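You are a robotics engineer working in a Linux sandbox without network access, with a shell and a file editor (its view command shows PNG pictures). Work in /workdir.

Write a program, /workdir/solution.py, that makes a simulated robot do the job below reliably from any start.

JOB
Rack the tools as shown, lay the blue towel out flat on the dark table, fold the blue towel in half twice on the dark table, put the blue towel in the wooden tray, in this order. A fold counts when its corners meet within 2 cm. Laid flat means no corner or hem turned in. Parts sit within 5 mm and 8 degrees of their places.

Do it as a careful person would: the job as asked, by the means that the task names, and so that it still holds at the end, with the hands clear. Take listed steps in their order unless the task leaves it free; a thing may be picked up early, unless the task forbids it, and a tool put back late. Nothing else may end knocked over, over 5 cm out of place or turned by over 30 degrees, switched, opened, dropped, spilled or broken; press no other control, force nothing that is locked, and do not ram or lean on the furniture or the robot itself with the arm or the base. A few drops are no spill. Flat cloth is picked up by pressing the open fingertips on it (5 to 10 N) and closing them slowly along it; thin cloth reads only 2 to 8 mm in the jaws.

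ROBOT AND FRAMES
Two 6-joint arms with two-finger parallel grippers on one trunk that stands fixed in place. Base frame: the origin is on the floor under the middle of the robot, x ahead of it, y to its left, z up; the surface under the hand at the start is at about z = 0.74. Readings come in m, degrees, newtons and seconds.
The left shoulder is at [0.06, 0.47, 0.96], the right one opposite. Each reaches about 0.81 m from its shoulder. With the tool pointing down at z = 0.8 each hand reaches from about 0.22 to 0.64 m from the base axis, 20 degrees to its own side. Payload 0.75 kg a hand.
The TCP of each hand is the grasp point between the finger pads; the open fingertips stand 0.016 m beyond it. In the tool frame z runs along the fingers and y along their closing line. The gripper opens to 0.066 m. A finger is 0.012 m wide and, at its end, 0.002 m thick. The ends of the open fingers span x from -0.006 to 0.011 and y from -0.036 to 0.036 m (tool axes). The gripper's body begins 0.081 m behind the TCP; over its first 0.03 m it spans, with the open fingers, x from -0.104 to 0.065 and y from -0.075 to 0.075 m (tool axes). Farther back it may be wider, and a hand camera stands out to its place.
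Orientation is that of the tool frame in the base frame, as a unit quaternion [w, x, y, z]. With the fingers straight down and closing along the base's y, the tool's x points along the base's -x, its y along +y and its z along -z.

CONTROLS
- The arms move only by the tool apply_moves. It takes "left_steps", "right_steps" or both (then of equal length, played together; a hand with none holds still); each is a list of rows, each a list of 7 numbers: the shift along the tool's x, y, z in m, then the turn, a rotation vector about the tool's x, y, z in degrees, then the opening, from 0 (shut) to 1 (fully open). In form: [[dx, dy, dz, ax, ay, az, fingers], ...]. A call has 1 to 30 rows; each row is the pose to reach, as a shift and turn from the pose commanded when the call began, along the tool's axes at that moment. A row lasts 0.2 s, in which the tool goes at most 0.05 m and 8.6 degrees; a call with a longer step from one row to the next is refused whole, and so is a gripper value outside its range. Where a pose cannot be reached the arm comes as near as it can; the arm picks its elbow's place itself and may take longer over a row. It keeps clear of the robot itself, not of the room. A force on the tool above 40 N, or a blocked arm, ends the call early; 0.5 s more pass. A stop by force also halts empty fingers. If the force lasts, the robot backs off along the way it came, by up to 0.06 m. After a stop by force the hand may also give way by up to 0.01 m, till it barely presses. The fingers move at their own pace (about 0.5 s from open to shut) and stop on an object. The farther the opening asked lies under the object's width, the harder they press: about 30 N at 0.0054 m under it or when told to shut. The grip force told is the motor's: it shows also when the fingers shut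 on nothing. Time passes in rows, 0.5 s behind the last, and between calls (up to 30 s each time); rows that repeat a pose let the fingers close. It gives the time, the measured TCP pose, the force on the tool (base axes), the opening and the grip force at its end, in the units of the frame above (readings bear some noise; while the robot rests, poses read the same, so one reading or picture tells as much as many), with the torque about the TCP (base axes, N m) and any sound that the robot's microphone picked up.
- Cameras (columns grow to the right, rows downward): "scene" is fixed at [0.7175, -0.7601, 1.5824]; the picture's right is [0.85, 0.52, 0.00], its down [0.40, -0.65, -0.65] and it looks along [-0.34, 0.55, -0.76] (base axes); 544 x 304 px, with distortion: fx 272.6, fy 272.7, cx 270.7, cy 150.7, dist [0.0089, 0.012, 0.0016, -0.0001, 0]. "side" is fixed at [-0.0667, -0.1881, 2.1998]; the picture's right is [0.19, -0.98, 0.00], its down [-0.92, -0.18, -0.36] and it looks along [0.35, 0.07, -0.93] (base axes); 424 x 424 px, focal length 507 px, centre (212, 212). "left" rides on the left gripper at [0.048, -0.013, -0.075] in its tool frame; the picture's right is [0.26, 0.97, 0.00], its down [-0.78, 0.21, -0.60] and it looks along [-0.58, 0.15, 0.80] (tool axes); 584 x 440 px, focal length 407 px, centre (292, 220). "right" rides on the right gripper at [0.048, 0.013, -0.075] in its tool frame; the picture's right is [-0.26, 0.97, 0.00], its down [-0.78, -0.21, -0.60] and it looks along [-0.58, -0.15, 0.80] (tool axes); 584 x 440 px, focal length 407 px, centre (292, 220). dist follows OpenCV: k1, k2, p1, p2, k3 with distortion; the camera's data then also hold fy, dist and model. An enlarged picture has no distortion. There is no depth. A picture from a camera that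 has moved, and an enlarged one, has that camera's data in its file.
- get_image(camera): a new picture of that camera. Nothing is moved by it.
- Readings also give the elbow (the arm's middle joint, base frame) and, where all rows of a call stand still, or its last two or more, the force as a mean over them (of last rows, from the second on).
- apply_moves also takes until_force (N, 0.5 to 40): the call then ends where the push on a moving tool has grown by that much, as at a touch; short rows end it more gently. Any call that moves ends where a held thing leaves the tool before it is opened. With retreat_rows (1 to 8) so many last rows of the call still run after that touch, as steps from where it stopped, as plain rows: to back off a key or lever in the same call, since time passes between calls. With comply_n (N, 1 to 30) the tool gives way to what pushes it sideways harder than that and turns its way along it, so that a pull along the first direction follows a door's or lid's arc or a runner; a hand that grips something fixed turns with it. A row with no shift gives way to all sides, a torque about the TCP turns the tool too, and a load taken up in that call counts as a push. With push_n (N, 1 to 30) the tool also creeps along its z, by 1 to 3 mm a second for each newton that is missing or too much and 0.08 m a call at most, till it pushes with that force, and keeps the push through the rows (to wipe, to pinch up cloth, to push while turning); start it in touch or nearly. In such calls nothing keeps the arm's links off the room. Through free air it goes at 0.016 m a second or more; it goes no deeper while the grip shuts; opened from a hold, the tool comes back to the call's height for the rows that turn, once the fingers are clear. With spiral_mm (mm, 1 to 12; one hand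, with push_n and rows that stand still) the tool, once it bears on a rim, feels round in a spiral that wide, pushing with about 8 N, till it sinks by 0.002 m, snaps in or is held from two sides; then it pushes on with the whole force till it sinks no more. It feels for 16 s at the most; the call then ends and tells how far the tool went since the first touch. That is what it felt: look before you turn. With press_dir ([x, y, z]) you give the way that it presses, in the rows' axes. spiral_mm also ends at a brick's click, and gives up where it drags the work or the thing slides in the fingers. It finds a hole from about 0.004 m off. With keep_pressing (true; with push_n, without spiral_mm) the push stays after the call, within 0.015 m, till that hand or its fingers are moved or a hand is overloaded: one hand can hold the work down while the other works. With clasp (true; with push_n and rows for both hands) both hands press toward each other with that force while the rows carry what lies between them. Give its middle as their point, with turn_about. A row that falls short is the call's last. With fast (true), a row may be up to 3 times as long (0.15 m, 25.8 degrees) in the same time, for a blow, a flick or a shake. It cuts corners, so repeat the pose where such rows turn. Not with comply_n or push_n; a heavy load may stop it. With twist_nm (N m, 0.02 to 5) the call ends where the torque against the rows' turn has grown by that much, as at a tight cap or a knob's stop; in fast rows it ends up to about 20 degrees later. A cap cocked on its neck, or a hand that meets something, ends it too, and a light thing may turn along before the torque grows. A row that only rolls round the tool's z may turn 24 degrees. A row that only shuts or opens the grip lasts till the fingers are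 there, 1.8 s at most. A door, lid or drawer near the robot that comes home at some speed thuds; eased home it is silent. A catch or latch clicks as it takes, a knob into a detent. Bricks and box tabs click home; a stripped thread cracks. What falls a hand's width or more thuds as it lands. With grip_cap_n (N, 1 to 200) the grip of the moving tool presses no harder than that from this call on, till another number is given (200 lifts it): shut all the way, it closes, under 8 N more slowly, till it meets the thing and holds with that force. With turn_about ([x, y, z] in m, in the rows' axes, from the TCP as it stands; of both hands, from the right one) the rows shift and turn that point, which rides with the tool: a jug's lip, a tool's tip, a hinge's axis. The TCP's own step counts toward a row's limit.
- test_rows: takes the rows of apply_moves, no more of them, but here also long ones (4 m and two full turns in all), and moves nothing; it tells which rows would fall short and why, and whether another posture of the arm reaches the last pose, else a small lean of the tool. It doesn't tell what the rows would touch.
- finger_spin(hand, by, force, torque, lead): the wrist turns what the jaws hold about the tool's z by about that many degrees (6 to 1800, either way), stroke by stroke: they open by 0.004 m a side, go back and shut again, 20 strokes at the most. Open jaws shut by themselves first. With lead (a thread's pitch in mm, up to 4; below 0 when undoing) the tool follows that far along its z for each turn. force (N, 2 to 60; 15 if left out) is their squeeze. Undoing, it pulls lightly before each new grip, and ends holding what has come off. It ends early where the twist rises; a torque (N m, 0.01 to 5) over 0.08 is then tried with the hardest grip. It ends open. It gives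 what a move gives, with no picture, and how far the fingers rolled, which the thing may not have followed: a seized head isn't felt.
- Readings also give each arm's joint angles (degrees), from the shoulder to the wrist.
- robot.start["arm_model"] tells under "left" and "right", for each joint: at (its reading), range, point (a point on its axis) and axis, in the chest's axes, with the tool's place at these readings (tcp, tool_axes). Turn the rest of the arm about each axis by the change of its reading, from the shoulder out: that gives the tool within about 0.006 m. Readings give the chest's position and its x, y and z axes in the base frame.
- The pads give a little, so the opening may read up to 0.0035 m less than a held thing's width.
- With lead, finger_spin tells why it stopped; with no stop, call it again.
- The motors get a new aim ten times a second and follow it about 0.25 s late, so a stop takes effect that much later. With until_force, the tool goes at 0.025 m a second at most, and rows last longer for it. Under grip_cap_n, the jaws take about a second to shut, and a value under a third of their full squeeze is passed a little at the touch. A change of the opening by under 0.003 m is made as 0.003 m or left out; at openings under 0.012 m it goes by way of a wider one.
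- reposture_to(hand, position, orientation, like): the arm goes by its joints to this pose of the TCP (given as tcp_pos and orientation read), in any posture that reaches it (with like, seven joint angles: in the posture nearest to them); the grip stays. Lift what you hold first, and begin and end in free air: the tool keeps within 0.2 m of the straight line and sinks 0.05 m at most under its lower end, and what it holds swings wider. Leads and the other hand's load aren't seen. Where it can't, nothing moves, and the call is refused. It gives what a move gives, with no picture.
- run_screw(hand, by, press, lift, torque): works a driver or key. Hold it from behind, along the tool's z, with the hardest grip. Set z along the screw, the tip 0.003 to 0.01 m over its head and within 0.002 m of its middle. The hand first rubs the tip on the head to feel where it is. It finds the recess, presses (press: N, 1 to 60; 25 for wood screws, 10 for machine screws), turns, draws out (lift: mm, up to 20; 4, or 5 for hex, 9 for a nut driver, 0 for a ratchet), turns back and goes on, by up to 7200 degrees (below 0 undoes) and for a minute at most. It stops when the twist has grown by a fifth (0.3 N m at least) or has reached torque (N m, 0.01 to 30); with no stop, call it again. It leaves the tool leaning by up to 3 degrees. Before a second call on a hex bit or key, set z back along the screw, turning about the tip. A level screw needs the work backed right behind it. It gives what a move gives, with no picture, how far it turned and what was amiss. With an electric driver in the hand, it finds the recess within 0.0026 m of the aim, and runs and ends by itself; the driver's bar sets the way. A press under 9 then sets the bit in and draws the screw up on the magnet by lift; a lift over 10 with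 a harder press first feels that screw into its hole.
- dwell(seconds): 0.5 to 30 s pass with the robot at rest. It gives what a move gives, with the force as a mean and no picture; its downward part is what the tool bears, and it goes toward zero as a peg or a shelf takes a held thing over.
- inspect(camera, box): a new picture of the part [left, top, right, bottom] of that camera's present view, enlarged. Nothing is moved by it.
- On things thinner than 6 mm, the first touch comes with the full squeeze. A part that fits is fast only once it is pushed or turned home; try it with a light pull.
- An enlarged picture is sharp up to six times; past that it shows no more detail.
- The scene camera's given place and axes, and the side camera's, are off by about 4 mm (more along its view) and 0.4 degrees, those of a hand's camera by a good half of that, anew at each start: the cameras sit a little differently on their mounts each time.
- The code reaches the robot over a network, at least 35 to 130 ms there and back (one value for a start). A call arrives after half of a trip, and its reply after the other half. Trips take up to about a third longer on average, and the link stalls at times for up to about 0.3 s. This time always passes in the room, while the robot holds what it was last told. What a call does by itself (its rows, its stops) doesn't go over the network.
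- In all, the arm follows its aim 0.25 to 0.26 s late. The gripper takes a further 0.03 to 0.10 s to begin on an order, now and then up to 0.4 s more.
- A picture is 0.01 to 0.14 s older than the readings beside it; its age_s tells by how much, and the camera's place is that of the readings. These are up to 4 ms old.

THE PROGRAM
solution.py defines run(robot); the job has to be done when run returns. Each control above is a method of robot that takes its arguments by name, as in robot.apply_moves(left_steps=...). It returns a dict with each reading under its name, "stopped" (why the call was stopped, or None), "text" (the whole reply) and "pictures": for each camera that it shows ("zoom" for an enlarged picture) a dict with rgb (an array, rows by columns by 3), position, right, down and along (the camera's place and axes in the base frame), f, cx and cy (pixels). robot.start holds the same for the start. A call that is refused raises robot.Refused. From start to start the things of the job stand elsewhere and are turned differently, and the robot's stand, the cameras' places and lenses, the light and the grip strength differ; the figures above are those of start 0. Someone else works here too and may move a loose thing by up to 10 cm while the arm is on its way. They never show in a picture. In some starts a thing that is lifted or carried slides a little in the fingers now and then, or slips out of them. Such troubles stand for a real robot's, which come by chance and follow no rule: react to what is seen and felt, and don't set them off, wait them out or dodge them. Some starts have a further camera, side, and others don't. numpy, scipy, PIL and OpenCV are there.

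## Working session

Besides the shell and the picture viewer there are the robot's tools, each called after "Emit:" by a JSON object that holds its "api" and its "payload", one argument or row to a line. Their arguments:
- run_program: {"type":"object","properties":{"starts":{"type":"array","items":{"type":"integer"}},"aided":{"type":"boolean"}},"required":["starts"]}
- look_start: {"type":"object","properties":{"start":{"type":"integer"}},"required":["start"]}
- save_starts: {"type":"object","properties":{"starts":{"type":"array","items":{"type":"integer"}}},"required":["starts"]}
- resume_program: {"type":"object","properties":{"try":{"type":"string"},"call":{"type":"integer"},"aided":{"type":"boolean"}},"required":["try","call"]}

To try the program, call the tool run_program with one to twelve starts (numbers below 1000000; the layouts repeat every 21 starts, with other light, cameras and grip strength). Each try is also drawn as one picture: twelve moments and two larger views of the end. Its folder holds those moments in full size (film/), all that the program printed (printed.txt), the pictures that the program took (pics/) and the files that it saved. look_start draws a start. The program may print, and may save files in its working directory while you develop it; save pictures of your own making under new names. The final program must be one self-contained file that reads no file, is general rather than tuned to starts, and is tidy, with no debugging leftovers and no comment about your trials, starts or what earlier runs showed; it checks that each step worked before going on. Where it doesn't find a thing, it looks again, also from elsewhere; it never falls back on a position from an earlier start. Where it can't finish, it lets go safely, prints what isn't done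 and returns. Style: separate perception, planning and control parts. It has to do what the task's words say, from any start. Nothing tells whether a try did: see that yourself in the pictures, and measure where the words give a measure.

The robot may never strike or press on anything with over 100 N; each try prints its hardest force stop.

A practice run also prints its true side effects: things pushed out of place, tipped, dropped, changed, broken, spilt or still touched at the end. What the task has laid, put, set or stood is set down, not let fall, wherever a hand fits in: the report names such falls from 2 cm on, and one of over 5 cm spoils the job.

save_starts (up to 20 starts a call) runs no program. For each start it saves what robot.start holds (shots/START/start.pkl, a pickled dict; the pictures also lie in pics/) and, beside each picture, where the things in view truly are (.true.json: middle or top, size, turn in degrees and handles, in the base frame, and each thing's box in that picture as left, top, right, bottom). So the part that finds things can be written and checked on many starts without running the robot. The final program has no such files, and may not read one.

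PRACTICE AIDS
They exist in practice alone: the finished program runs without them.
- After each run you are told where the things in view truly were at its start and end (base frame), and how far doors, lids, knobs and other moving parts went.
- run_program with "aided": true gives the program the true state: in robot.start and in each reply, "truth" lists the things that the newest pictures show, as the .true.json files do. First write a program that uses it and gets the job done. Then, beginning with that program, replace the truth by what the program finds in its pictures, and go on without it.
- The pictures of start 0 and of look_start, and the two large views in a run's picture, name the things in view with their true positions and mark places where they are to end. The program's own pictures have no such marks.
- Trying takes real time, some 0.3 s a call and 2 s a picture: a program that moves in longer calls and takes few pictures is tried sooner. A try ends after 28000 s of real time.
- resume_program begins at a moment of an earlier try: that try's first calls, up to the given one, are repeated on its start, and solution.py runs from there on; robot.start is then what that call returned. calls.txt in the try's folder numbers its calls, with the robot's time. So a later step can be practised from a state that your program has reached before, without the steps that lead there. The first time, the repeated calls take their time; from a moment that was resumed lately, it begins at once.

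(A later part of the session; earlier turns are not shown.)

```bash
cd /workdir; cat src/h_towel_plan.py; cat src/a_geometry.py
```

```text
# ======================================================================================
# Planning: where and how to work the towel
# ======================================================================================

PINCH_OPENING = 0.056
PACKET_OPENING = 0.048
CLOTH_SQUEEZE = 15.0
TIP_DEPTH = 0.040  # from a tip of the cloth to the middle of a pinch that closes toward it
SIDE_INSET, HEM_INSET = 0.022, 0.036  # from the short and the long edge to the middle of a pinch at a true corner
DRAW = 0.03  # so far laid cloth is drawn on, to pull it straight
FINGER_HALF_WIDTH = 0.005
FOLD_INSET = 0.008  # from the first fold to the pinch that makes the second
TILT_CREEP = 0.00012  # for each degree of tilt, pressed fingers end so much farther out
BEFORE_TABLE = TABLE_FRONT - 0.04  # cloth that hangs here is wiped straight by the table's edge as it is drawn on
AHEAD, LEFTWARD = np.eye(2)

# A posture on the cloth, and the side (along the tool's y) of the inner finger.
Pinch = namedtuple("Pinch", "posture inner cost")
# The yaws of the hands that hold the cloth, the way from the right one to the left, and how far the cloth hangs down.
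Hang = namedtuple("Hang", "yaws apart drop")


def beyond_reach(planner, places, reach):
    return np.maximum(length(places - planner.model.shoulder[:2]) - reach, 0.0)


def plan_lane(planners, room):
    """A free strip along which the right hand can draw out the towel: where its tip is to end, and the direction."""
    x, y, angle = options(np.arange(0.33, 0.44, 0.01), np.arange(-0.12, 0.20, 0.01), np.arange(-60.0, -19.0, 5.0))
    tip, way = np.stack([x, y], -1), direction(angle)
    entry = tip - way * ((x - BEFORE_TABLE) / way[:, 0])[:, None]
    strip = entry[:, None] + np.linspace(0.0, 1.0, 14)[:, None] * (tip + 0.39 * way - entry)[:, None]
    cost = np.maximum(0.10 - room.distance(at_height(strip, TABLE_Z), ["base plate"]), 0.0).max(-1)
    cost += 2.0 * (beyond_reach(planners["right"], entry, 0.70) + beyond_reach(planners["right"], strip[:, -1], 0.66)
                   + beyond_reach(planners["left"], tip + 0.06 * way, 0.58))
    best = np.argmin(cost + 0.01 * np.abs(angle + 45.0) / 20 + 0.05 * length(tip - [0.36, 0.04]))
    return tip[best], way[best]


def plan_spot(planners, room):
    """Middle of the place for the flat towel, whose long edges run along the table's front edge."""
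    centre = np.stack(options(np.arange(0.415, 0.426, 0.005), np.arange(-0.20, 0.16, 0.005)), -1)
    half = np.array([TOWEL_SHORT, TOWEL_LONG]) / 2
    cost = 2.0 * room.crowding(centre - 0.02 * AHEAD, half + 0.02 * AHEAD, 0.04) + 0.4 * room.crowding(centre, half, 0.10)
    for hand in HANDS:
        hold = centre + (half - 0.025) * [1.0, SIDE[hand]]
        cost += (beyond_reach(planners[hand], hold, 0.56) / 0.15) ** 2 + 0.5 * room.crowding(hold, 0.0, 0.10, over=0.85)
    return centre[np.argmin(cost + 0.2 * length(centre - [0.42, -0.02]))]


def ridge_choices(planner, place, along):
    """Postures for a pinch that raises a ridge along this way, with the lower corners of the fingers at the place."""
    yaw, tilt = options(bearing(along) + np.array([0.0, 180.0]), np.arange(-45.0, 46.0, 3.0))
    poses = tool_at(at_height(place - TILT_CREEP * tilt[:, None] * direction(yaw), CLOTH_Z), attitude(yaw, tilt))
    poses = Pose(poses.p - poses.R[..., 0] * FINGER_HALF_WIDTH * np.clip(tilt / 4, -1.0, 1.0)[:, None], poses.R)
    return [Pinch(choice.posture, 1.0, choice.cost)
            for choice in planner.ranked(poses, (tilt / 30) ** 2, gap=0.006, most=40, opening=PINCH_OPENING, touch_table=True, other=False)]


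def plan_ridge(planners, far_place, near_place):
    """Which hand is to pinch at the far place, and a Pinch for each hand (or None)."""
    along = unit(far_place - near_place)
    plans = [(far, choose_together(planners, {far: ridge_choices(planners[far], far_place, along),
                                              OTHER[far]: ridge_choices(planners[OTHER[far]], near_place, along)}, 0.024)) for far in HANDS]
    return min(plans, key=lambda plan: sum(pinch.cost for pinch in plan[1].values()) if plan[1] else np.inf)


def pinch_choices(planner, places, inward, cost=0.0, later_turn=0.0, slack=25.0, anchored=False, onward=0.0, z=CLOTH_Z, **how):
    """Postures for a pinch at one of the places that closes about along the inward way, the best first.

    The fingers start either side of the place and meet there; if anchored, they meet where the inner one starts.
    The hand has to be able to go on by the onward shift.
    """
    places, inward = np.atleast_2d(places), np.atleast_2d(inward)
    index, flip, off, tilt = options(np.arange(len(places)), (-90.0, 90.0), np.unique(np.linspace(-slack, slack, 11)), np.arange(-24.0, 43.0, 6.0))
    closing = bearing(inward)[index] + off
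    follow = direction(closing) * anchored * PINCH_OPENING / 2 + onward
    creep = direction(closing + flip) * TILT_CREEP * tilt[:, None]
    poses = tool_at(at_height(places[index] - creep, z), attitude(closing + flip, tilt))
    roll = wrap(closing + flip - planner.model.heading(places[index]))
    cost = (np.broadcast_to(cost, len(places))[index] + np.abs(off) / 20 + np.abs(tilt) / 30 + np.abs(roll) / 200
            + np.maximum(np.maximum(np.abs(roll), np.abs(roll + later_turn)) - 110.0, 0.0) / 20)
    fine = planner.usable(Pose(poses.p + at_height(follow, 0.0), poses.R))[1] > 0
    fine &= places[index, 0] - np.abs(direction(closing)[:, 0]) * PINCH_OPENING / 2 > TABLE_FRONT + 0.008
    return [Pinch(choice.posture, -np.sign(flip[choice.index]), choice.cost)
            for choice in planner.ranked(poses, np.where(fine, cost, np.inf), gap=0.006, most=40, opening=PINCH_OPENING, touch_table=True, **how)]


def grip_at(corner):
    """Place and inward way of a pinch at this end of a long edge. At a true corner it closes along the short edge."""
    if corner.flaw >= ROUGH:
        return corner.place + TIP_DEPTH * corner.inward, corner.inward
    short_edge = across(corner.long_edge) * np.sign(across(corner.long_edge) @ corner.inward)
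    return corner.place + SIDE_INSET * corner.long_edge + HEM_INSET * short_edge, short_edge


def plan_pinches(planners, places, **how):
    """A Pinch for each hand at its (places, inward ways[, cost, later turn]), or None."""
    return choose_together(planners, {hand: pinch_choices(planners[hand], *place, **how) for hand, place in places.items()})


def hold_choices(planner, place, yaw, slack, upright):
    """Postures with the fingertips at the place and about this yaw; if upright, both tips are at the same height."""
    heading, now = planner.model.heading(place), planner.arm.aim.R[:, 2]
    off, toward, angle = options(np.linspace(-slack, slack, 5), (0.0, 180.0) if upright else np.arange(-80.0, 81.0, 20.0), np.arange(0.0, 100.0, 6.0))
    poses = tool_at(place, tipped(yaw + off, toward + (yaw + off if upright else heading), angle))
    cost = np.abs(off) / 15 + angle / 40 + length(poses.R[:, :, 2] - now) * 2.0
    return planner.ranked(poses, cost, gap=0.005, most=60, touch_table=True, other=False)


def plan_holds(planners, places, yaws, upright=False):
    """Postures in which the hands hold the cloth at these places."""
    for slack, level in ((10.0, upright), (10.0, False), (60.0, False)):
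        found = choose_together(planners, {hand: hold_choices(planners[hand], places[hand], yaw, slack, level) for hand, yaw in yaws.items()})
        if found is not None:
            return {hand: choice.posture for hand, choice in found.items()}
    note("no hold", places, yaws, {h: len(hold_choices(planners[h], places[h], yaws[h], 60.0, False)) for h in yaws})  #DEV
    raise Trouble("the arms cannot hold the towel there")


def carrying_paths(planners, starts, goals, splits=2):
    """Paths for the hands that hold the cloth. The distance between two hands changes evenly, and the arms keep apart."""
    models = {hand: planners[hand].model for hand in goals}
    paths = {hand: models[hand].glide(starts[hand], goal) for hand, goal in goals.items()}
    if len(goals) == 1:
        return paths
    t, half = np.linspace(0.0, 1.0, PATH_POINTS)[:, None], PATH_POINTS // 2
    tools = {hand: models[hand].forward(paths[hand]) for hand in HANDS}
    left, right = (tools[hand].p + tools[hand].R @ FINGERTIP for hand in HANDS)
    span = unit(left - right) * ((1 - t) * length(left[0] - right[0]) + t * length(left[-1] - right[-1]))
    tips = {hand: (left + right + SIDE[hand] * span) / 2 for hand in HANDS}
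    paths = {hand: models[hand].glide(starts[hand], goals[hand], tips[hand] - tools[hand].R @ FINGERTIP) for hand in HANDS}
    gaps = planners["left"].gap_to_other(paths["left"], paths["right"])
    if not splits or gaps.min() > min(gaps[0], 0.006) - 0.002:
        return paths
    halfway = plan_holds(planners, {hand: tips[hand][half] for hand in HANDS}, {hand: yaw_of(tools[hand].R[half]) for hand in HANDS})
    first, second = (carrying_paths(planners, *ends, splits - 1) for ends in ((starts, halfway), (halfway, goals)))
    return {hand: np.concatenate([first[hand], second[hand][1:]])[::2] for hand in HANDS}


def plan_packet(planners, room):
    """Where the closed corner of the twice folded towel is to lie, for the right hand to take it from there."""
    corner = np.stack(options([0.49], np.arange(-0.14, 0.10, 0.005)), -1)
    cost = room.crowding(corner - 0.14 * AHEAD, (0.14, 0.11), 0.05)
    return corner[np.argmin(cost + (beyond_reach(planners["right"], corner, 0.56) / 0.10) ** 2)]


"""Rack the bar tools as the leaflet shows, then spread, fold and put away the blue towel.

Parts: geometry and kinematics, perception, planning, control, and the job itself.
Lengths are in metres, angles in degrees unless a name says otherwise, places in the base frame.
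"""
from collections import namedtuple
from contextlib import suppress
from itertools import permutations, product

import cv2
import numpy as np
from scipy import ndimage
from scipy.spatial.transform import Rotation

# ======================================================================================
# Geometry and kinematics
# ======================================================================================

HANDS = ("left", "right")
OTHER = {"left": "right", "right": "left"}
SIDE = {"left": 1.0, "right": -1.0}
TABLE_Z = 0.74
TABLE_FRONT = 0.26
UP = np.array([0.0, 0.0, 1.0])
FINGERS_DOWN = np.diag([-1.0, 1.0, -1.0])
MAX_OPENING = 0.066
TIP_LENGTH = 0.016
CAMERA_PLACE = {"left": np.array([0.0477, -0.0125, -0.075]), "right": np.array([0.0477, 0.0125, -0.075])}

FINGERTIP = np.array([0.003, 0.0, TIP_LENGTH])
PATH_POINTS = 33

# Balls (x, y, z, radius) in the tool frame; a finger's y counts outward from its pad.
FINGER_BALLS = np.array([[-0.002, 0.001, 0.013, 0.003], [0.008, 0.001, 0.013, 0.003], [-0.004, 0.003, 0.0, 0.005],
                         [0.009, 0.003, 0.0, 0.005], [-0.008, 0.006, -0.018, 0.007], [0.013, 0.006, -0.018, 0.007],
                         [-0.012, 0.010, -0.040, 0.010], [0.020, 0.010, -0.040, 0.010], [-0.010, 0.012, -0.064, 0.014],
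                         [0.012, 0.012, -0.064, 0.014]])
GRIPPER_BALLS = np.array([[x, y, -0.096, 0.018] for x in (-0.012, 0.012) for y in np.linspace(-0.06, 0.06, 6)]
                         + [[0.054, y, -0.085, 0.014] for y in (-0.012, 0.012)]
                         + [[0.036, 0.0, -0.090, 0.014], [-0.080, 0.0, -0.113, 0.031], [-0.048, 0.0, -0.122, 0.022],
                            [0.0, 0.0, -0.125, 0.036], [0.0, 0.0, -0.160, 0.044], [0.0, 0.0, -0.200, 0.046]])

Pose = namedtuple("Pose", "p R")


class Trouble(Exception):
    """A step did not work, and no way is left to put it right."""


class Slip(Exception):
    """The fingers did not get the thing, or have lost it; another try may help."""


def unit(v):
    v = np.asarray(v, float)
    return v / np.maximum(np.linalg.norm(v, axis=-1, keepdims=True), 1e-12)


def length(v):
    return np.linalg.norm(v, axis=-1)


def wrap(angle):
    return (angle + 180.0) % 360.0 - 180.0


def bearing(v):
    return np.degrees(np.arctan2(v[..., 1], v[..., 0]))


def direction(angle):
    return np.stack([np.cos(np.radians(angle)), np.sin(np.radians(angle))], -1)


def across(v):
    """The plane vector turned a quarter turn to the left."""
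    return np.stack([-v[..., 1], v[..., 0]], -1)


def at_height(xy, z):
    xy = np.asarray(xy, float)[..., :2]
    return np.concatenate([xy, np.broadcast_to(z, xy.shape[:-1])[..., None]], -1)


def box_distance(places, half):
    """Distance from a rectangle round the origin with these half sizes; negative inside."""
    beyond = np.abs(places) - half
    return length(np.maximum(beyond, 0.0)) + np.minimum(beyond.max(-1), 0.0)


def square_rim(count):
    """So many points along each side of the unit square round the origin."""
    t = np.linspace(-0.5, 0.5, count)
    return np.concatenate([np.stack(pair, -1) for end in (-0.5, 0.5) for pair in ((t, 0 * t + end), (0 * t + end, t))])


def turn(axis, angle):
    """Rotation matrices about the axis 0, 1 or 2."""
    c, s = np.cos(np.radians(angle)), np.sin(np.radians(angle))
    R = np.zeros(np.shape(angle) + (3, 3))
    i, j = (axis + 1) % 3, (axis + 2) % 3
    R[..., axis, axis] = 1.0
    R[..., i, i], R[..., j, j], R[..., j, i], R[..., i, j] = c, c, s, -s
    return R


def from_rotvec(v):
    return Rotation.from_rotvec(v, degrees=True).as_matrix()


def to_rotvec(R):
    return Rotation.from_matrix(R).as_rotvec(degrees=True)


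def nearest_rotation(M):
    u, _, vt = np.linalg.svd(M)
    return u @ vt


def attitude(yaw, tilt=0.0, lean=0.0):
    """Tool axes: the camera looks along yaw; the fingers are tilted that way and leant to its left."""
    return turn(2, yaw) @ turn(0, lean) @ turn(1, -np.asarray(tilt)) @ FINGERS_DOWN


def tipped(yaw, toward, angle):
    """Tool axes: first fingers down at this yaw, then tipped by the angle so that they point toward a bearing."""
    return turn(2, toward) @ turn(1, -np.asarray(angle)) @ turn(2, yaw - toward) @ FINGERS_DOWN


def yaw_of(R):
    """The yaw that the tool would have if it were tipped back to fingers down."""
    return bearing(np.array([R[1, 1] - R[0, 0], -R[1, 0] - R[0, 1]]))


def tool_at(place, R, point=FINGERTIP):
    """The tool pose with these axes that brings a point of the tool to the place."""
    return Pose(place - R @ point, R)


def options(*ranges):
    """All combinations of the values, as one array for each range."""
    return [grid.ravel() for grid in np.meshgrid(*ranges, indexing="ij")]


def raised(pose, height):
    return Pose(pose.p + height * UP, pose.R)


def shifted(pose, step, height=0.0):
    return Pose(pose.p + at_height(step, height), pose.R)


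def within(outer, inner):
    """A pose given in the frame of another, in the base frame."""
    return Pose(outer.p + outer.R @ inner.p, nearest_rotation(outer.R @ inner.R))


def relative(outer, pose):
    return Pose((pose.p - outer.p) @ outer.R, outer.R.T @ pose.R)


def gauss_newton(residuals, x, steps, rounds, scale=None, robust_rows=None):
    """Minimise squared residuals; the first robust_rows of them count by a Cauchy loss of that scale."""
    x = np.array(x, float)
    for _ in range(rounds):
        r = residuals(x)
        J = np.stack([(residuals(x + d) - r) / d.sum() for d in np.diag(steps)], 1)
        w = np.ones(len(r))
        if scale is not None:
            w[:robust_rows] = 1.0 / (1.0 + (r[:robust_rows] / scale) ** 2)
        x -= np.linalg.lstsq(J * np.sqrt(w)[:, None], r * np.sqrt(w), rcond=None)[0]
    return x


class ArmModel:
    """Kinematics of one arm, with the errors of its joint readings and of its camera's mount."""

    JOINTS = [0, 1, 3, 4, 5, 6]

    def __init__(self, hand, start):
        model = start["arm_model"][hand]
        chest = np.array(start["chest position"])
        points = np.array(model["point"])[self.JOINTS] + chest
        tcp = np.array(model["tcp"]) + chest
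        upper = points[2] - points[1]
        self.hand = hand
        self.shoulder = points[1]
        self.upper = length(upper)
        self.fore = length(points[4] - points[2])
        self.wrist = length(tcp - points[4])
        self.sense = np.sign(model["axis"][0][2])
        outward = upper[:2] @ direction(self.sense * model["at"][0])
        self.crook = np.degrees(np.arctan2(outward, upper[2])) - model["at"][1]
        self.limits = np.array(model["range"])[self.JOINTS]
        axes = nearest_rotation(np.array(model["tool_axes"]).T)
        camera = camera_pose(start["pictures"][hand])
        self.mount = Pose(CAMERA_PLACE[hand], axes.T @ camera.R)
        self.camera_bias = camera.p - tcp - axes @ self.mount.p
        self.errors = np.zeros(12)

    def links(self, q):
        """Elbow, wrist and tool pose at true joint angles."""
        q = np.asarray(q, float)
        heading = turn(2, self.sense * q[..., 0])
        elbow = self.shoulder + self.upper * (heading @ turn(1, q[..., 1] + self.crook))[..., 2]
        fore = heading @ turn(1, q[..., 1] + q[..., 2] - 90.0)
        wrist = elbow + self.fore * fore[..., 0]
        R = fore @ turn(0, self.sense * q[..., 3]) @ turn(1, q[..., 4]) @ turn(0, self.sense * q[..., 5]) @ turn(1, 90.0)
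        return elbow, wrist, Pose(wrist + self.wrist * R[..., 2], R)

    def forward(self, q):
        return self.links(q)[2]

    def inverse(self, pose):
        """Joint angles with the elbow up and the forearm rolled least; a pose too far off gives a straight arm."""
        w = pose.p - self.wrist * pose.R[..., 2] - self.shoulder
        heading = np.degrees(np.arctan2(w[..., 1], w[..., 0]))
        d = length(w)
        a, b = self.upper, self.fore
        at_shoulder = np.degrees(np.arccos(np.clip((a * a + d * d - b * b) / (2 * a * d), -1, 1)))
        at_elbow = np.degrees(np.arccos(np.clip((d * d - a * a - b * b) / (2 * a * b), -1, 1)))
        q2 = np.degrees(np.arctan2(length(w[..., :2]), w[..., 2])) - at_shoulder - self.crook
        q3 = at_elbow + self.crook
        M = np.swapaxes(turn(2, heading) @ turn(1, q2 + q3 - 90.0), -1, -2) @ pose.R @ turn(1, -90.0)
        way = np.where(M[..., 2, 0] > 0, -1.0, 1.0)
        q4 = np.degrees(np.arctan2(way * M[..., 1, 0], -way * M[..., 2, 0]))
        q5 = way * np.degrees(np.arccos(np.clip(M[..., 0, 0], -1, 1)))
        q6 = np.degrees(np.arctan2(way * M[..., 0, 1], way * M[..., 0, 2]))
        return np.stack([self.sense * heading, q2, q3, self.sense * q4, q5, self.sense * q6], -1)

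    def bend(self, q):
        """Degrees by which the elbow is off straight."""
        return q[..., 2] - self.crook

    def ease(self, q):
        """Degrees left to the nearest joint limit, straight elbow or far-rolled forearm."""
        read = q - self.errors[:6]
        room = np.minimum(read - self.limits[:, 0], self.limits[:, 1] - read).min(-1) - 3.0
        return np.minimum(room, np.minimum(self.bend(q) - 18.0, 75.0 - np.abs(q[..., 3])))

    def heading(self, p):
        return bearing(np.asarray(p)[..., :2] - self.shoulder[:2])

    def true_joints(self, read, angles):
        """True joint angles for a pose as read; the coarser angle readings settle a nearly straight wrist."""
        q = np.array(angles, float)[self.JOINTS]
        fine = self.inverse(read)
        return (fine if np.abs(fine - q).max() < 2.0 else q) + self.errors[:6]

    def camera_joints(self, camera):
        """The joint readings at which the camera is said to have this pose."""
        R = camera.R @ self.mount.R.T
        return self.inverse(Pose(camera.p - self.camera_bias - R @ self.mount.p, R))

    def true_camera(self, joints, errors=None):
        e = self.errors if errors is None else errors
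        tool = self.forward(joints + e[:6])
        return Pose(tool.p + tool.R @ (self.mount.p + e[6:9]), tool.R @ from_rotvec(e[9:]) @ self.mount.R)

    def glide(self, start, end, points=None, turning=None):
        """Joint path on which the TCP goes straight, or through the points, while the wrist joints turn evenly."""
        if points is None:
            points = np.linspace(self.forward(start).p, self.forward(end).p, PATH_POINTS)
        if turning is None:
            turning = np.linspace(0.0, 1.0, len(points))
        q = start + turning[:, None] * (end - start)
        for _ in range(7):
            p = self.forward(q).p
            J = np.stack([(self.forward(q + 0.01 * step).p - p) / 0.01 for step in np.eye(6)[:3]], -1)
            pull = np.linalg.solve(J @ np.swapaxes(J, 1, 2) + 1e-8 * np.eye(3), (points - p)[..., None])
            q[:, :3] += np.clip((np.swapaxes(J, 1, 2) @ pull)[..., 0], -15.0, 15.0)
        return q

    def straight(self, start, pose):
        """Joint path on which the tool shifts and turns evenly to a pose nearby."""
        p, R = self.forward(start)
        t = np.linspace(0.0, 1.0, PATH_POINTS)[:, None]
        return self.inverse(Pose(p + t * (pose.p - p), from_rotvec(t * to_rotvec(pose.R @ R.T)) @ R))

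    def balls(self, q, opening):
        """Centres and radii of balls that cover the fingers, the gripper and the arm."""
        elbow, wrist, tool = self.links(q)
        finger = FINGER_BALLS + [0.0, opening / 2, 0.0, 0.0]
        hand = np.concatenate([finger, finger * [1.0, -1.0, 1.0, 1.0], GRIPPER_BALLS])
        t = np.linspace(0.0, 1.0, 7)[1:, None]
        centres = [tool.p[..., None, :] + hand[:, :3] @ np.swapaxes(tool.R, -1, -2),
                   wrist[..., None, :] + t * (elbow - wrist)[..., None, :]]
        return np.concatenate(centres, -2), np.append(hand[:, 3], [0.042] * len(t))

    def looking_at(self, target, yaw, pitch, distance, lean=0.0):
        """The tool pose that puts the target between the fingers in the picture, seen pitch degrees off the vertical."""
        sight = unit(np.array([0.0, 0.0, TIP_LENGTH]) - self.mount.p)
        R = attitude(yaw, pitch - np.degrees(np.arctan2(-sight[0], sight[2])), lean)
        return Pose(np.asarray(target) - R @ self.mount.p - np.asarray(distance)[..., None] * (R @ sight), R)


def camera_pose(picture):
    axes = np.array([picture["right"], picture["down"], picture["along"]], float).T
    return Pose(np.array(picture["position"], float), nearest_rotation(axes))
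```

```bash
cd /workdir; cat src/e_towel_sight.py src/m_control.py
```

```text
# ======================================================================================
# Perception: the towel
# ======================================================================================

TOWEL_LONG, TOWEL_SHORT = 0.365, 0.265
TOWEL_DIAGONAL = float(np.hypot(TOWEL_LONG, TOWEL_SHORT))
CLOTH_Z = TABLE_Z + 0.002
ROUGH = 2.0  # the flaw of a hem's end that is no true corner


def disc(radius):
    return cv2.getStructuringElement(cv2.MORPH_ELLIPSE, (2 * int(round(radius)) + 1,) * 2)


def largest_part(mask):
    labels, count = ndimage.label(mask)
    return labels == 1 + np.argmax(np.bincount(labels.ravel())[1:]) if count else mask > 0


def warmth(view):
    """Logarithm of red over blue at each pixel."""
    rgb = cv2.GaussianBlur(view.rgb.astype(np.float32), (0, 0), 0.6) + 8.0
    return np.log(rgb[..., 0] / rgb[..., 2])


def blue_part(view):
    rgb = cv2.GaussianBlur(view.rgb.astype(np.float32), (0, 0), 1.0)
    blue = (warmth(view) < -0.1) & (rgb[..., 2] > rgb[..., 1]) & (rgb[..., 2] > 35)
    return cv2.morphologyEx(blue.astype(np.uint8), cv2.MORPH_OPEN, disc(1))


def cloth_part(view, distance):
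    """Pixels of the towel where it lies about so far off against the table, and how white each pixel is (0 to 1)."""
    per_metre = view.K[0, 0] / distance
    blue, warm = blue_part(view), warmth(view)
    body = cv2.morphologyEx(blue, cv2.MORPH_CLOSE, disc(0.008 * per_metre))
    near = cv2.dilate(body, disc(0.010 * per_metre))
    stripes = (cv2.erode(body - blue, disc(1)) & view.clear) > 0
    ground = ((cv2.dilate(near, disc(0.015 * per_metre)) - near) & view.clear) > 0
    if stripes.sum() < 20 or ground.sum() < 20:
        return body, np.zeros_like(warm)
    white = np.median(warm[stripes])
    pale = warm < (white + np.median(warm[ground])) / 2
    darkest = cv2.erode(cv2.GaussianBlur(warm, (0, 0), 1.0), disc(0.009 * per_metre))
    return (cv2.morphologyEx(body | (near & pale), cv2.MORPH_OPEN, disc(1)),
            np.clip((warm - darkest) / np.maximum(white - darkest, 0.08), 0.0, 1.0))


def way_to_stripe(views, place, way):
    """How far along the way from this place the nearest white stripe lies; None if none shows."""
    steps = np.arange(-0.05, 0.05, 0.0005)
    spots = at_height(place + steps[:, None, None] * way + np.linspace(-0.008, 0.012, 6)[:, None] * across(way), CLOTH_Z)
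    view = max(views, key=lambda v: v.sees(spots).mean())
    profile = view.sample(warmth(view), view.project(spots)[0]).mean(1)
    ridge = ndimage.gaussian_filter1d(profile, 5.0) - ndimage.gaussian_filter1d(profile, 25.0)
    best = np.argmax(ridge * (np.abs(steps) < 0.021))
    return steps[best] if view.sees(spots[max(best - 20, 0):best + 20]).mean() > 0.9 and abs(steps[best]) < 0.02 else None


Tip = namedtuple("Tip", "place inward angle")
Corner = namedtuple("Corner", "place inward long_edge flaw")
Hem = namedtuple("Hem", "ends length")
Rectangle = namedtuple("Rectangle", "centre axes size")


class TowelMap:
    """The towel's outline on the table, from one or more views."""

    def __init__(self, views, z=CLOTH_Z, chart=Chart((0.20, -0.90), (1.0, 0.55), 0.0015)):
        self.views, self.chart = views, chart
        votes, weights = np.zeros((2,) + chart.shape, np.float32)
        self.whiteness, best = np.zeros((2,) + chart.shape, np.float32)
        places = chart.places()
        for view in views:
            height = view.pose.p[2] - z
            weight = view.coverage(chart, z, 0.5) * (height ** 2 / (height ** 2 + length(places - view.pose.p[:2]) ** 2)) ** 4
            cloth, whiteness = cloth_part(view, 1.15 * height)
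            votes += weight * view.flatten(cloth * 255, chart, z) / 255.0
            self.whiteness[weight > best] = view.flatten(whiteness, chart, z)[weight > best]
            best = np.maximum(best, weight)
            weights += weight
        self.seen = weights > 0
        self.mask = ndimage.binary_fill_holes(largest_part(votes > 0.55 * weights))
        self.area = self.mask.sum() * chart.step ** 2
        self.found = self.area > 0.001
        if self.found:
            contour = max(cv2.findContours(self.mask.astype(np.uint8), cv2.RETR_EXTERNAL, cv2.CHAIN_APPROX_NONE)[0], key=len)
            self.outline = chart.place(contour[:, 0, ::-1])
            self.centre = places[self.mask].mean(0)

    def unseen_rim(self):
        """Places next to the outline that no view shows."""
        rim = cv2.dilate(self.mask.astype(np.uint8), disc(5)) > 0
        return self.chart.place(np.argwhere(rim & ~self.seen))

    def around(self, places, radius=0.03):
        """Within the radius of each place: the share of cloth, the way toward it and the share that is seen."""
        offsets = (np.argwhere(disc(8)) - 8) * radius / 8
        spots = np.asarray(places)[..., None, :] + offsets
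        cloth = self.chart.sample(self.mask, spots)
        return cloth.mean(-1), unit(cloth @ offsets), self.chart.sample(self.seen, spots).mean(-1)

    def tips(self):
        """The pointed places of the outline that are in full view, sharpest first."""
        share, inward, seen = self.around(self.outline)
        share = ndimage.gaussian_filter1d(share, 1.5, mode="wrap")
        peaks = (share == ndimage.minimum_filter1d(share, int(0.04 / self.chart.step), mode="wrap")) & (share < 0.42) & (seen > 0.8)
        return sorted((Tip(self.outline[i], inward[i], 360.0 * share[i]) for i in np.flatnonzero(peaks)), key=lambda c: c.angle)

    def tip_near(self, place, reach):
        return min((c for c in self.tips() if length(c.place - place) < reach), key=lambda c: length(c.place - place), default=None)

    def stripes_near(self, place):
        """The direction of the stripes on the cloth round this place."""
        chart = Chart.around(place, 0.045, 0.001)
        inside = cv2.erode((self.chart.sample(self.mask, chart.places()) > 0.9).astype(np.uint8), disc(3))
        total = 0j
        for view in self.views:
            shade = cv2.GaussianBlur(view.flatten(warmth(view), chart, CLOTH_Z), (0, 0), 1.0)
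            slope = np.gradient(shade, axis=0) + 1j * np.gradient(shade, axis=1)
            total += (slope ** 2)[(inside & cv2.erode(view.coverage(chart).astype(np.uint8), disc(3))) > 0].sum()
        return across(direction(np.degrees(np.angle(total)) / 2))

    def corner(self, tip):
        """The tip as a corner of the towel. Its flaw is under 1 if it looks like a true one that lies flat."""
        first = np.argmin(length(self.outline - tip.place))
        middles, edges, crooked = [], [], []
        for step in (1, -1):
            run = self.outline[(first + step * np.arange(45)) % len(self.outline)]
            run = run[np.abs(length(run - tip.place) - 0.029) < 0.021]
            if len(run) < 5:
                return Corner(tip.place, tip.inward, across(tip.inward), np.inf)
            middles.append(run.mean(0))
            edge = np.linalg.svd(run - middles[-1])[2][0]
            edges.append(edge * np.sign(edge @ (middles[-1] - tip.place)))
            crooked.append(np.std(run @ across(edge)))
        normals = across(np.array(edges))
        meeting = np.linalg.lstsq(normals, (normals * middles).sum(1), rcond=None)[0]
        stripes = self.stripes_near(tip.place + 0.035 * tip.inward)
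        skew = np.abs(normals @ stripes)
        flaws = (abs(edges[0] @ edges[1]) / 0.3, skew.min() / 0.25, length(meeting - tip.place) / 0.008, max(crooked) / 0.0018)
        return Corner(meeting if flaws[2] < 1 else tip.place, unit(edges[0] + edges[1]), edges[np.argmin(skew)], max(flaws))

    def corners(self):
        return [self.corner(tip) for tip in self.tips()]

    def stripes_follow(self, start, end):
        """The share of this line on which the stripes run along it."""
        chart = Chart(np.minimum(start, end) - 0.04, np.maximum(start, end) + 0.04, 0.002)
        shade = ndimage.gaussian_filter(self.chart.sample(self.whiteness, chart.places()), 1.0)
        slope = (np.gradient(shade, axis=0) + 1j * np.gradient(shade, axis=1)) / complex(*across(unit(end - start)))
        grain = ndimage.gaussian_filter(slope ** 2 * ndimage.binary_erosion(self.chart.sample(self.mask, chart.places()) > 0.5, disc(2)), 5.0)
        return np.mean(chart.sample(np.cos(np.angle(grain)) * (grain != 0), np.linspace(start, end, 20)) > 0.7)

    def hems_from_corners(self):
        """Long edges that lie uppermost all the way from a true corner to another tip."""
        hems = []
        for corner, end in permutations(self.corners(), 2):
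            way, span = unit(end.place - corner.place), length(end.place - corner.place)
            if corner.flaw <= min(1.6, end.flaw) and 0.27 < span < TOWEL_LONG + 0.03 and corner.long_edge @ way > 0.9:
                inward = across(way) * np.sign(across(way) @ corner.inward)
                if self.stripes_follow(corner.place + 0.035 * (inward + way), end.place + 0.025 * inward - 0.08 * way) > 0.6:
                    true = end.flaw < 1.3 and end.long_edge @ way < -0.9 and end.inward @ inward > 0
                    hems.append(Hem([corner, end if true else Corner(end.place, unit(end.inward - 0.5 * way), -way, ROUGH)], span))
        return hems

    def hems_on_outline(self):
        """The stretches of the outline where a long edge lies open: a stripe runs along it at a set depth."""
        rim = ndimage.gaussian_filter1d(self.outline, 2.0, axis=0, mode="wrap")
        along = unit(np.roll(rim, -5, 0) - np.roll(rim, 5, 0))
        inward = across(along) * np.sign(self.chart.sample(self.mask, rim + 0.006 * across(along)).mean() - 0.5)
        depths = np.arange(0.001, 0.028, 0.001)
        white = self.chart.sample(self.whiteness, rim[:, None] + depths[:, None] * inward[:, None]) > 0.5
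        deepest = (white * depths).max(1)
        corners = [c for c in self.corners() if c.flaw < 1.3]
        hems = []
        for low, high in ((0.0015, 0.008), (0.0095, 0.018)):
            good = ndimage.median_filter((deepest > low) & (deepest < high), 25, mode="wrap")
            order = np.roll(np.arange(len(rim)), -np.argmin(good))
            for (part,) in ndimage.find_objects(ndimage.label(good[order])[0]):
                run = order[part]
                if len(run) < 60:
                    continue
                ends = []
                for piece in (run[:24], run[:-25:-1]):
                    edge = unit(rim[piece[-1]] - rim[piece[6]])
                    rough = Corner(rim[piece[0]], unit(edge + unit(inward[piece[6:]].mean(0))), edge, ROUGH)
                    ends.append(next((c for c in corners if length(c.place - rough.place) < 0.035 and c.long_edge @ edge > 0.9), rough))
                line = np.concatenate([[ends[0].place], rim[run[20:-20:10]], [ends[1].place]])
                hems.append(Hem(ends, length(np.diff(line, axis=0)).sum()))
        return hems

    def gaps(self, places):
        """How far these places are from the outline."""
        return length(np.asarray(places)[..., None, :] - self.outline).min(-1)

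    def misfit(self, size):
        """How far the outline is from being a rectangle of this size, the longer side first."""
        box = self.rectangle()
        return max(np.abs(box.size - size).max(), self.gaps(box.centre + (square_rim(21) * box.size) @ box.axes).max())

    def is_flat(self, shortfall):
        """Whether the whole towel shows, with four square corners and edges that lack no more than so much."""
        box = self.rectangle()
        corners = self.outline[((self.outline - box.centre) @ box.axes.T @ [[1, 1, -1, -1], [1, -1, -1, 1]]).argmax(0)]
        share, _, seen = self.around(corners, 0.02)
        edges = length(corners - np.roll(corners, -1, 0)) - [TOWEL_SHORT, TOWEL_LONG] * 2
        return self.area > 0.96 * TOWEL_LONG * TOWEL_SHORT and share.max() < 0.375 and seen.min() > 0.75 and edges.min() > -shortfall

    def middle_line(self, place, way):
        """The middle of the cloth on the line through this place."""
        steps = np.arange(-0.25, 0.25, 0.001)
        line = place + steps[:, None] * way
        cloth = self.chart.sample(self.mask, line[:, None] + np.linspace(-0.015, 0.015, 7)[:, None] * across(way)).mean(1)
        return cloth @ line / cloth.sum()

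    def edge_from(self, place, way):
        """Where the cloth ends on the way from this place."""
        steps = np.arange(0.0005, 0.1, 0.001)
        return place + way * 0.001 * self.chart.sample(self.mask, place + steps[:, None] * way).sum()

    def middle_from_stripe(self, way):
        """How far along the way the towel's middle line lies from the stripe next to it."""
        found = [way_to_stripe(self.views, self.middle_line(self.centre + side * across(way), way), way) for side in np.linspace(-0.1, 0.1, 7)]
        return np.clip(-np.median([step for step in found if step is not None] or 0.0), -0.004, 0.004)

    def rectangle(self):
        """The smallest rectangle round the outline; its first axis is the longer one."""
        centre, size, angle = cv2.minAreaRect(self.outline.astype(np.float32))
        if size[0] < size[1]:
            size, angle = size[::-1], angle + 90.0
        return Rectangle(np.array(centre), turn(2, angle)[:2, :2].T, np.array(size))


# ======================================================================================
# Control: moving the arms
# ======================================================================================

NO_CAP = 200.0  # the grip cap that leaves the full squeeze
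SLACK = np.array([0.12, 0.85, 0.37, 0.1, 0.15, 0.1])  # how far each joint's friction lets it trail its command, either way
JOINT_STIFFNESS = 4.0  # N m a degree
TOOL_STIFFNESS = 800.0  # N a metre, upward


class Arm:
    """What is known of one arm: its model, the joint angles last commanded and the latest readings."""

    def __init__(self, hand, start):
        self.hand = hand
        self.model = ArmModel(hand, start)
        self.take_readings(start)
        self.command = self.joints
        self.command_known = True
        self.slack, self.sag = np.zeros((2, 6))
        self.grip = self.width

    def take_readings(self, reply):
        w, x, y, z = reply[self.hand + "_orientation"]
        self.read = Pose(np.array(reply[self.hand + "_tcp_pos"]), Rotation.from_quat([x, y, z, w]).as_matrix())
        self.angles = [float(angle) for angle in reply[self.hand + "_joint angles"]]
        self.force = np.array(reply.get(self.hand + "_mean force", reply[self.hand + "_force"]))
        self.width = reply[self.hand + "_gripper_width"]
        self.squeeze = reply[self.hand + "_finger_force"]

    @property
    def joints(self):
        return self.model.true_joints(self.read, self.angles)

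    @property
    def command(self):
        """The true joint angles that the arm would have without the sag and friction of its joints."""
        return self._sent + self.model.errors[:6]

    @command.setter
    def command(self, q):
        self._sent = q - self.model.errors[:6]

    @property
    def pose(self):
        """Where the tool truly is."""
        return self.model.forward(self.joints)

    @property
    def aim(self):
        return self.model.forward(self.command)

    @property
    def fingertip(self):
        return self.pose.p + self.pose.R @ FINGERTIP

    def allowing_for_lag(self, target):
        """The aim that brings the tool to the target if it keeps its present lag."""
        pose, aim = self.pose, self.aim
        return Pose(target.p + aim.p - pose.p, aim.R @ pose.R.T @ target.R)

    def take_commands(self, path):
        """Note the commands that were just run. Over short moves the sag is averaged, since each ends a little off by chance."""
        weight = 1.0 if np.abs(path[-1] - self.command).max() > 4.0 else 0.75
        for step in np.diff(np.vstack([self.command, path]), axis=0):
            self.slack = np.clip(self.slack + step, -SLACK, SLACK)
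        self.command = path[-1]
        self.sag += weight * (self.command - self.slack - self.joints - self.sag)

    def leading(self, target):
        """Commands that take up the joints' slack at once and then lead the tool straight to the target."""
        path = self.model.straight(self.joints, target)
        way = path[-1] - (self.command - self.slack - self.sag)
        return np.vstack([self.command, path + self.sag + np.where(np.abs(way) > 0.06, np.sign(way) * SLACK, self.slack)])

    def give_under(self, force):
        """How far the commands have to run ahead of the joints for a push of this force straight down."""
        heights = self.model.forward(self.joints + 0.01 * np.vstack([np.zeros(6), np.eye(6)])).p[:, 2]
        return force * (heights[0] - heights[1:]) / np.radians(0.01) / JOINT_STIFFNESS

    def rows(self, path, grips):
        p, R = self.model.forward(self._sent)
        poses = self.model.forward(path - self.model.errors[:6])
        shifts, turns = (poses.p - p) @ R, to_rotvec(R.T @ poses.R)
        return np.column_stack([shifts, turns, np.clip(grips / MAX_OPENING, 0.0, 1.0)]).tolist()


def eased(count):
    """Fractions of a way for so many rows, with a gentle start and end."""
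    speed = np.minimum(np.minimum(np.arange(count) + 1, count - np.arange(count)), 2.5)
    return np.cumsum(speed) / speed.sum()


def resampled(path, fractions):
    return np.stack([np.interp(fractions, np.linspace(0.0, 1.0, len(path)), column) for column in path.T], -1)


class Body:
    """Both arms and the cameras. All poses and angles are true ones; the readings' errors are dealt with here."""

    ROW_TIME = 0.2

    def __init__(self, robot):
        self.robot = robot
        self.room = Room()
        self.arms = {hand: Arm(hand, robot.start) for hand in HANDS}
        self.models = {hand: arm.model for hand, arm in self.arms.items()}
        self.planners = {hand: Planner(self.arms[hand], self.arms[OTHER[hand]], self.room) for hand in HANDS}
        self.fixed_cameras = [name for name in robot.start["pictures"] if name not in HANDS]
        self.reply = robot.start

    def _call(self, name, **arguments):
        self.reply = getattr(self.robot, name)(**arguments)
        for arm in self.arms.values():
            arm.take_readings(self.reply)

    def look(self, camera, box=None):
        """A new view, or this part of it enlarged, with the robot's own parts marked as blocked."""
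        if box is None:
            picture = self.robot.get_image(camera=camera)["pictures"][camera]
        else:
            picture = self.robot.inspect(camera=camera, box=box)["pictures"]["zoom"]
        view = View(picture, self.models[camera], self.arms[camera].width) if camera in HANDS else View(picture)
        for hand, arm in self.arms.items():
            if hand != camera:
                view.hide_balls(*arm.model.balls(arm.joints, arm.width))
        return view

    def wait(self, seconds):
        self._call("dwell", seconds=seconds)

    def play(self, rows, grips=None, **how):
        """Run rows of joint angles, the same number for each hand. Returns whether all of them were run."""
        count = len(next(iter(rows.values())))
        grips = {hand: np.broadcast_to((grips or {}).get(hand, self.arms[hand].grip), count) for hand in rows}
        for part in np.array_split(np.arange(count), -(-count // 30)):
            steps = {hand + "_steps": self.arms[hand].rows(rows[hand][part], grips[hand][part]) for hand in rows}
            self._call("apply_moves", **steps, **how)
            cut_short = bool(self.reply["stopped"]) or any("out of reach" in key for key in self.reply)
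            for hand in rows:
                arm = self.arms[hand]
                arm.grip = float(grips[hand][part[-1]])
                arm.take_commands(rows[hand][part])
                if cut_short:
                    arm.command, arm.command_known, arm.sag = arm.joints, False, np.zeros(6)
                elif "push_n" in how:
                    aim = arm.aim
                    way = aim.R @ how.get("press_dir", (0.0, 0.0, 1.0))
                    crept = way * ((arm.pose.p - aim.p) @ way + 0.003)
                    arm.command, arm.command_known = arm.model.inverse(Pose(aim.p + crept, aim.R)), False
            if cut_short:
                return False
        return True

    def follow(self, paths, speed=0.2, hold=0, grips=None, **how):
        """Lead the hands along their paths in step, at this speed at the most, and stay for some rows."""
        fine = np.linspace(0.0, 1.0, 129)
        costs = np.full(128, 1e-4)
        for hand, path in paths.items():
            q = resampled(path, fine)
            p, R = self.models[hand].forward(q)
            costs = np.max([costs, length(np.diff(p, axis=0)) / (speed * self.ROW_TIME), np.abs(np.diff(q, axis=0)).max(1) / 12.0,
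                            length(to_rotvec(np.swapaxes(R[:-1], 1, 2) @ R[1:])) / 7.8], 0)
        count = int(np.ceil(costs.sum()))
        while np.diff(eased(count), prepend=0.0).max() * costs.sum() > 1.0:
            count += 1
        stations = np.interp(np.append(eased(count), [1.0] * hold) * costs.sum(), np.append(0.0, np.cumsum(costs)), fine)
        return self.play({hand: resampled(path, stations) for hand, path in paths.items()}, grips, **how)

    def glide(self, goals, speed=0.2, hold=0, grips=None):
        """Go straight to these postures."""
        paths = {hand: self.models[hand].glide(self.arms[hand].command, goal) for hand, goal in goals.items()}
        return self.follow(paths, speed, hold, grips)

    def travel(self, goals, speed=0.2, hold=0, grips=None, gap=0.03, **how):
        """Go to these postures by free routes; both arms at once if they keep clear of each other that way."""
        for hand in goals:
            self.regain_command(hand)
        if len(goals) == 2:
            paths = {hand: self.planners[hand].route(goal, gap, other=False, **how) for hand, goal in goals.items()}
            apart = [self.planners["left"].clearance(paths["left"], other=other, **how) for other in (paths["right"], False)]
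            if (apart[0] >= np.minimum(apart[1], min(apart[0][0], apart[0][-1], 0.03))).all():
                return self.follow(paths, speed, hold, grips)
        order = sorted(goals, key=lambda hand: -self.planners[hand].clearance(goals[hand], **how))
        return all([self.follow({hand: self.planners[hand].route(goals[hand], gap, **how)}, speed, hold, grips) for hand in order])

    def shift(self, aims, speed=0.1, hold=0, grips=None, **how):
        """Move the aims straight to poses nearby."""
        paths = {hand: self.models[hand].straight(self.arms[hand].command, aim) for hand, aim in aims.items()}
        for hand, path in paths.items():
            if np.abs(np.diff(path, axis=0)).max() > 20.0:
                paths[hand] = self.models[hand].glide(self.arms[hand].command, path[-1])
        return self.follow(paths, speed, hold, grips, **how)

    def lift(self, hands, height, speed=0.1, **how):
        """Raise the hands by this height, or by as much of it as their joints allow."""
        aims = {}
        for hand in hands:
            arm = self.arms[hand]
            ease = arm.model.ease(arm.model.straight(arm.command, raised(arm.aim, height)))
            aims[hand] = raised(arm.aim, height * np.cumprod(ease[1:] > min(ease[0], 0.0) - 1.0).mean())
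        return self.shift(aims, speed, **how)

    def settle(self, targets, speed=0.08, **how):
        """Move so that the tools, not just their aims, come to the targets."""
        return self.shift({hand: self.arms[hand].allowing_for_lag(t) for hand, t in targets.items()}, speed, 1, **how)

    def steer(self, hand, target, speed=0.08):
        """Bring the tool straight to a target nearby, as exactly as the joints' friction allows."""
        return self.follow({hand: self.arms[hand].leading(target)}, speed, 1)

    def home_in(self, hand, target, tolerance):
        """Come down to just over the target, and try for a while to get plumb over it within the tolerance."""
        for count, height in enumerate((0.009, 0.0045, 0.004, 0.0035, 0.003, 0.003)):
            if count < 2 or length((self.arms[hand].pose.p - target.p)[:2]) > tolerance:
                self.steer(hand, raised(target, height))
                miss(self, hand, raised(target, height))  #DEV

    def sink(self, hand, goal, force, beyond=0.0):
        """Go plumb down to the goal or so far beyond, pushing with up to this force or till something clicks; then ease off.

        Returns how far over the goal the tool stays, and whether there was a click.
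        """
        arm, push, click = self.arms[hand], 0.0, False
        for _ in range(25):
            height, more = arm.pose.p[2] - goal.p[2], min(4.0, force + 0.5 - push)
            if click or push >= force or height < 0.0015 - beyond:
                break
            if push > 2.5:
                plumb = 0.6 * (arm.model.inverse(raised(goal, height)) - arm.joints)
                went = self.follow({hand: np.array([arm.command, arm.command + plumb + arm.give_under(more)])}, 0.08, 1)
            else:
                push, more = push / 2, min(more, TOOL_STIFFNESS * (height + beyond))
                went = self.steer(hand, raised(goal, height - more / TOOL_STIFFNESS))
            push = max(push + more - TOOL_STIFFNESS * (height - (arm.pose.p[2] - goal.p[2])), 0.0) * went
            click = "snap" in (self.reply.get("heard") or "")
            miss(self, hand, goal, 'push %.0f' % push)  #DEV
            if not went:
                break
        if push > 2.5:
            self.follow({hand: np.array([arm.command, arm.command - arm.give_under(np.clip(arm.force[2], 0.0, push))])}, 0.08, 1)
            miss(self, hand, goal, 'eased')  #DEV
        return arm.pose.p[2] - goal.p[2], click

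    def set_grips(self, grips, rows=1, **how):
        """Open or shut the fingers evenly over so many rows, the arms at rest."""
        t = np.arange(1, rows + 1) / rows
        ramps = {hand: self.arms[hand].grip + t * (grip - self.arms[hand].grip) for hand, grip in grips.items()}
        return self.play({hand: np.tile(self.arms[hand].command, (rows, 1)) for hand in grips}, ramps, **how)

    def pushing(self, hands, force, way=-UP):
        """What a call needs to push with this force: one hand this way, two hands each along its fingers."""
        first, *others = hands
        return {"push_n": force} if others else {"push_n": force, "press_dir": (self.arms[first].aim.R.T @ way).tolist()}

    def press(self, hands, force, rows, way=-UP, **how):
        """Creep on till the tools push with that force."""
        return self.set_grips({hand: self.arms[hand].grip for hand in hands}, rows, **self.pushing(hands, force, way), **how)

    def regain_command(self, hand):
        """In free air, give the arm an absolute pose again after a call that ended at an unknown one."""
        arm = self.arms[hand]
        if not arm.command_known:
            pose = raised(arm.read, 0.008)
            x, y, z, w = Rotation.from_matrix(pose.R).as_quat()
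            try:
                self._call("reposture_to", hand=hand, position=pose.p.tolist(), orientation=[w, x, y, z], like=arm.angles)
            except self.robot.Refused:
                return
            arm.command, arm.command_known = arm.model.inverse(pose) + arm.model.errors[:6], True
```

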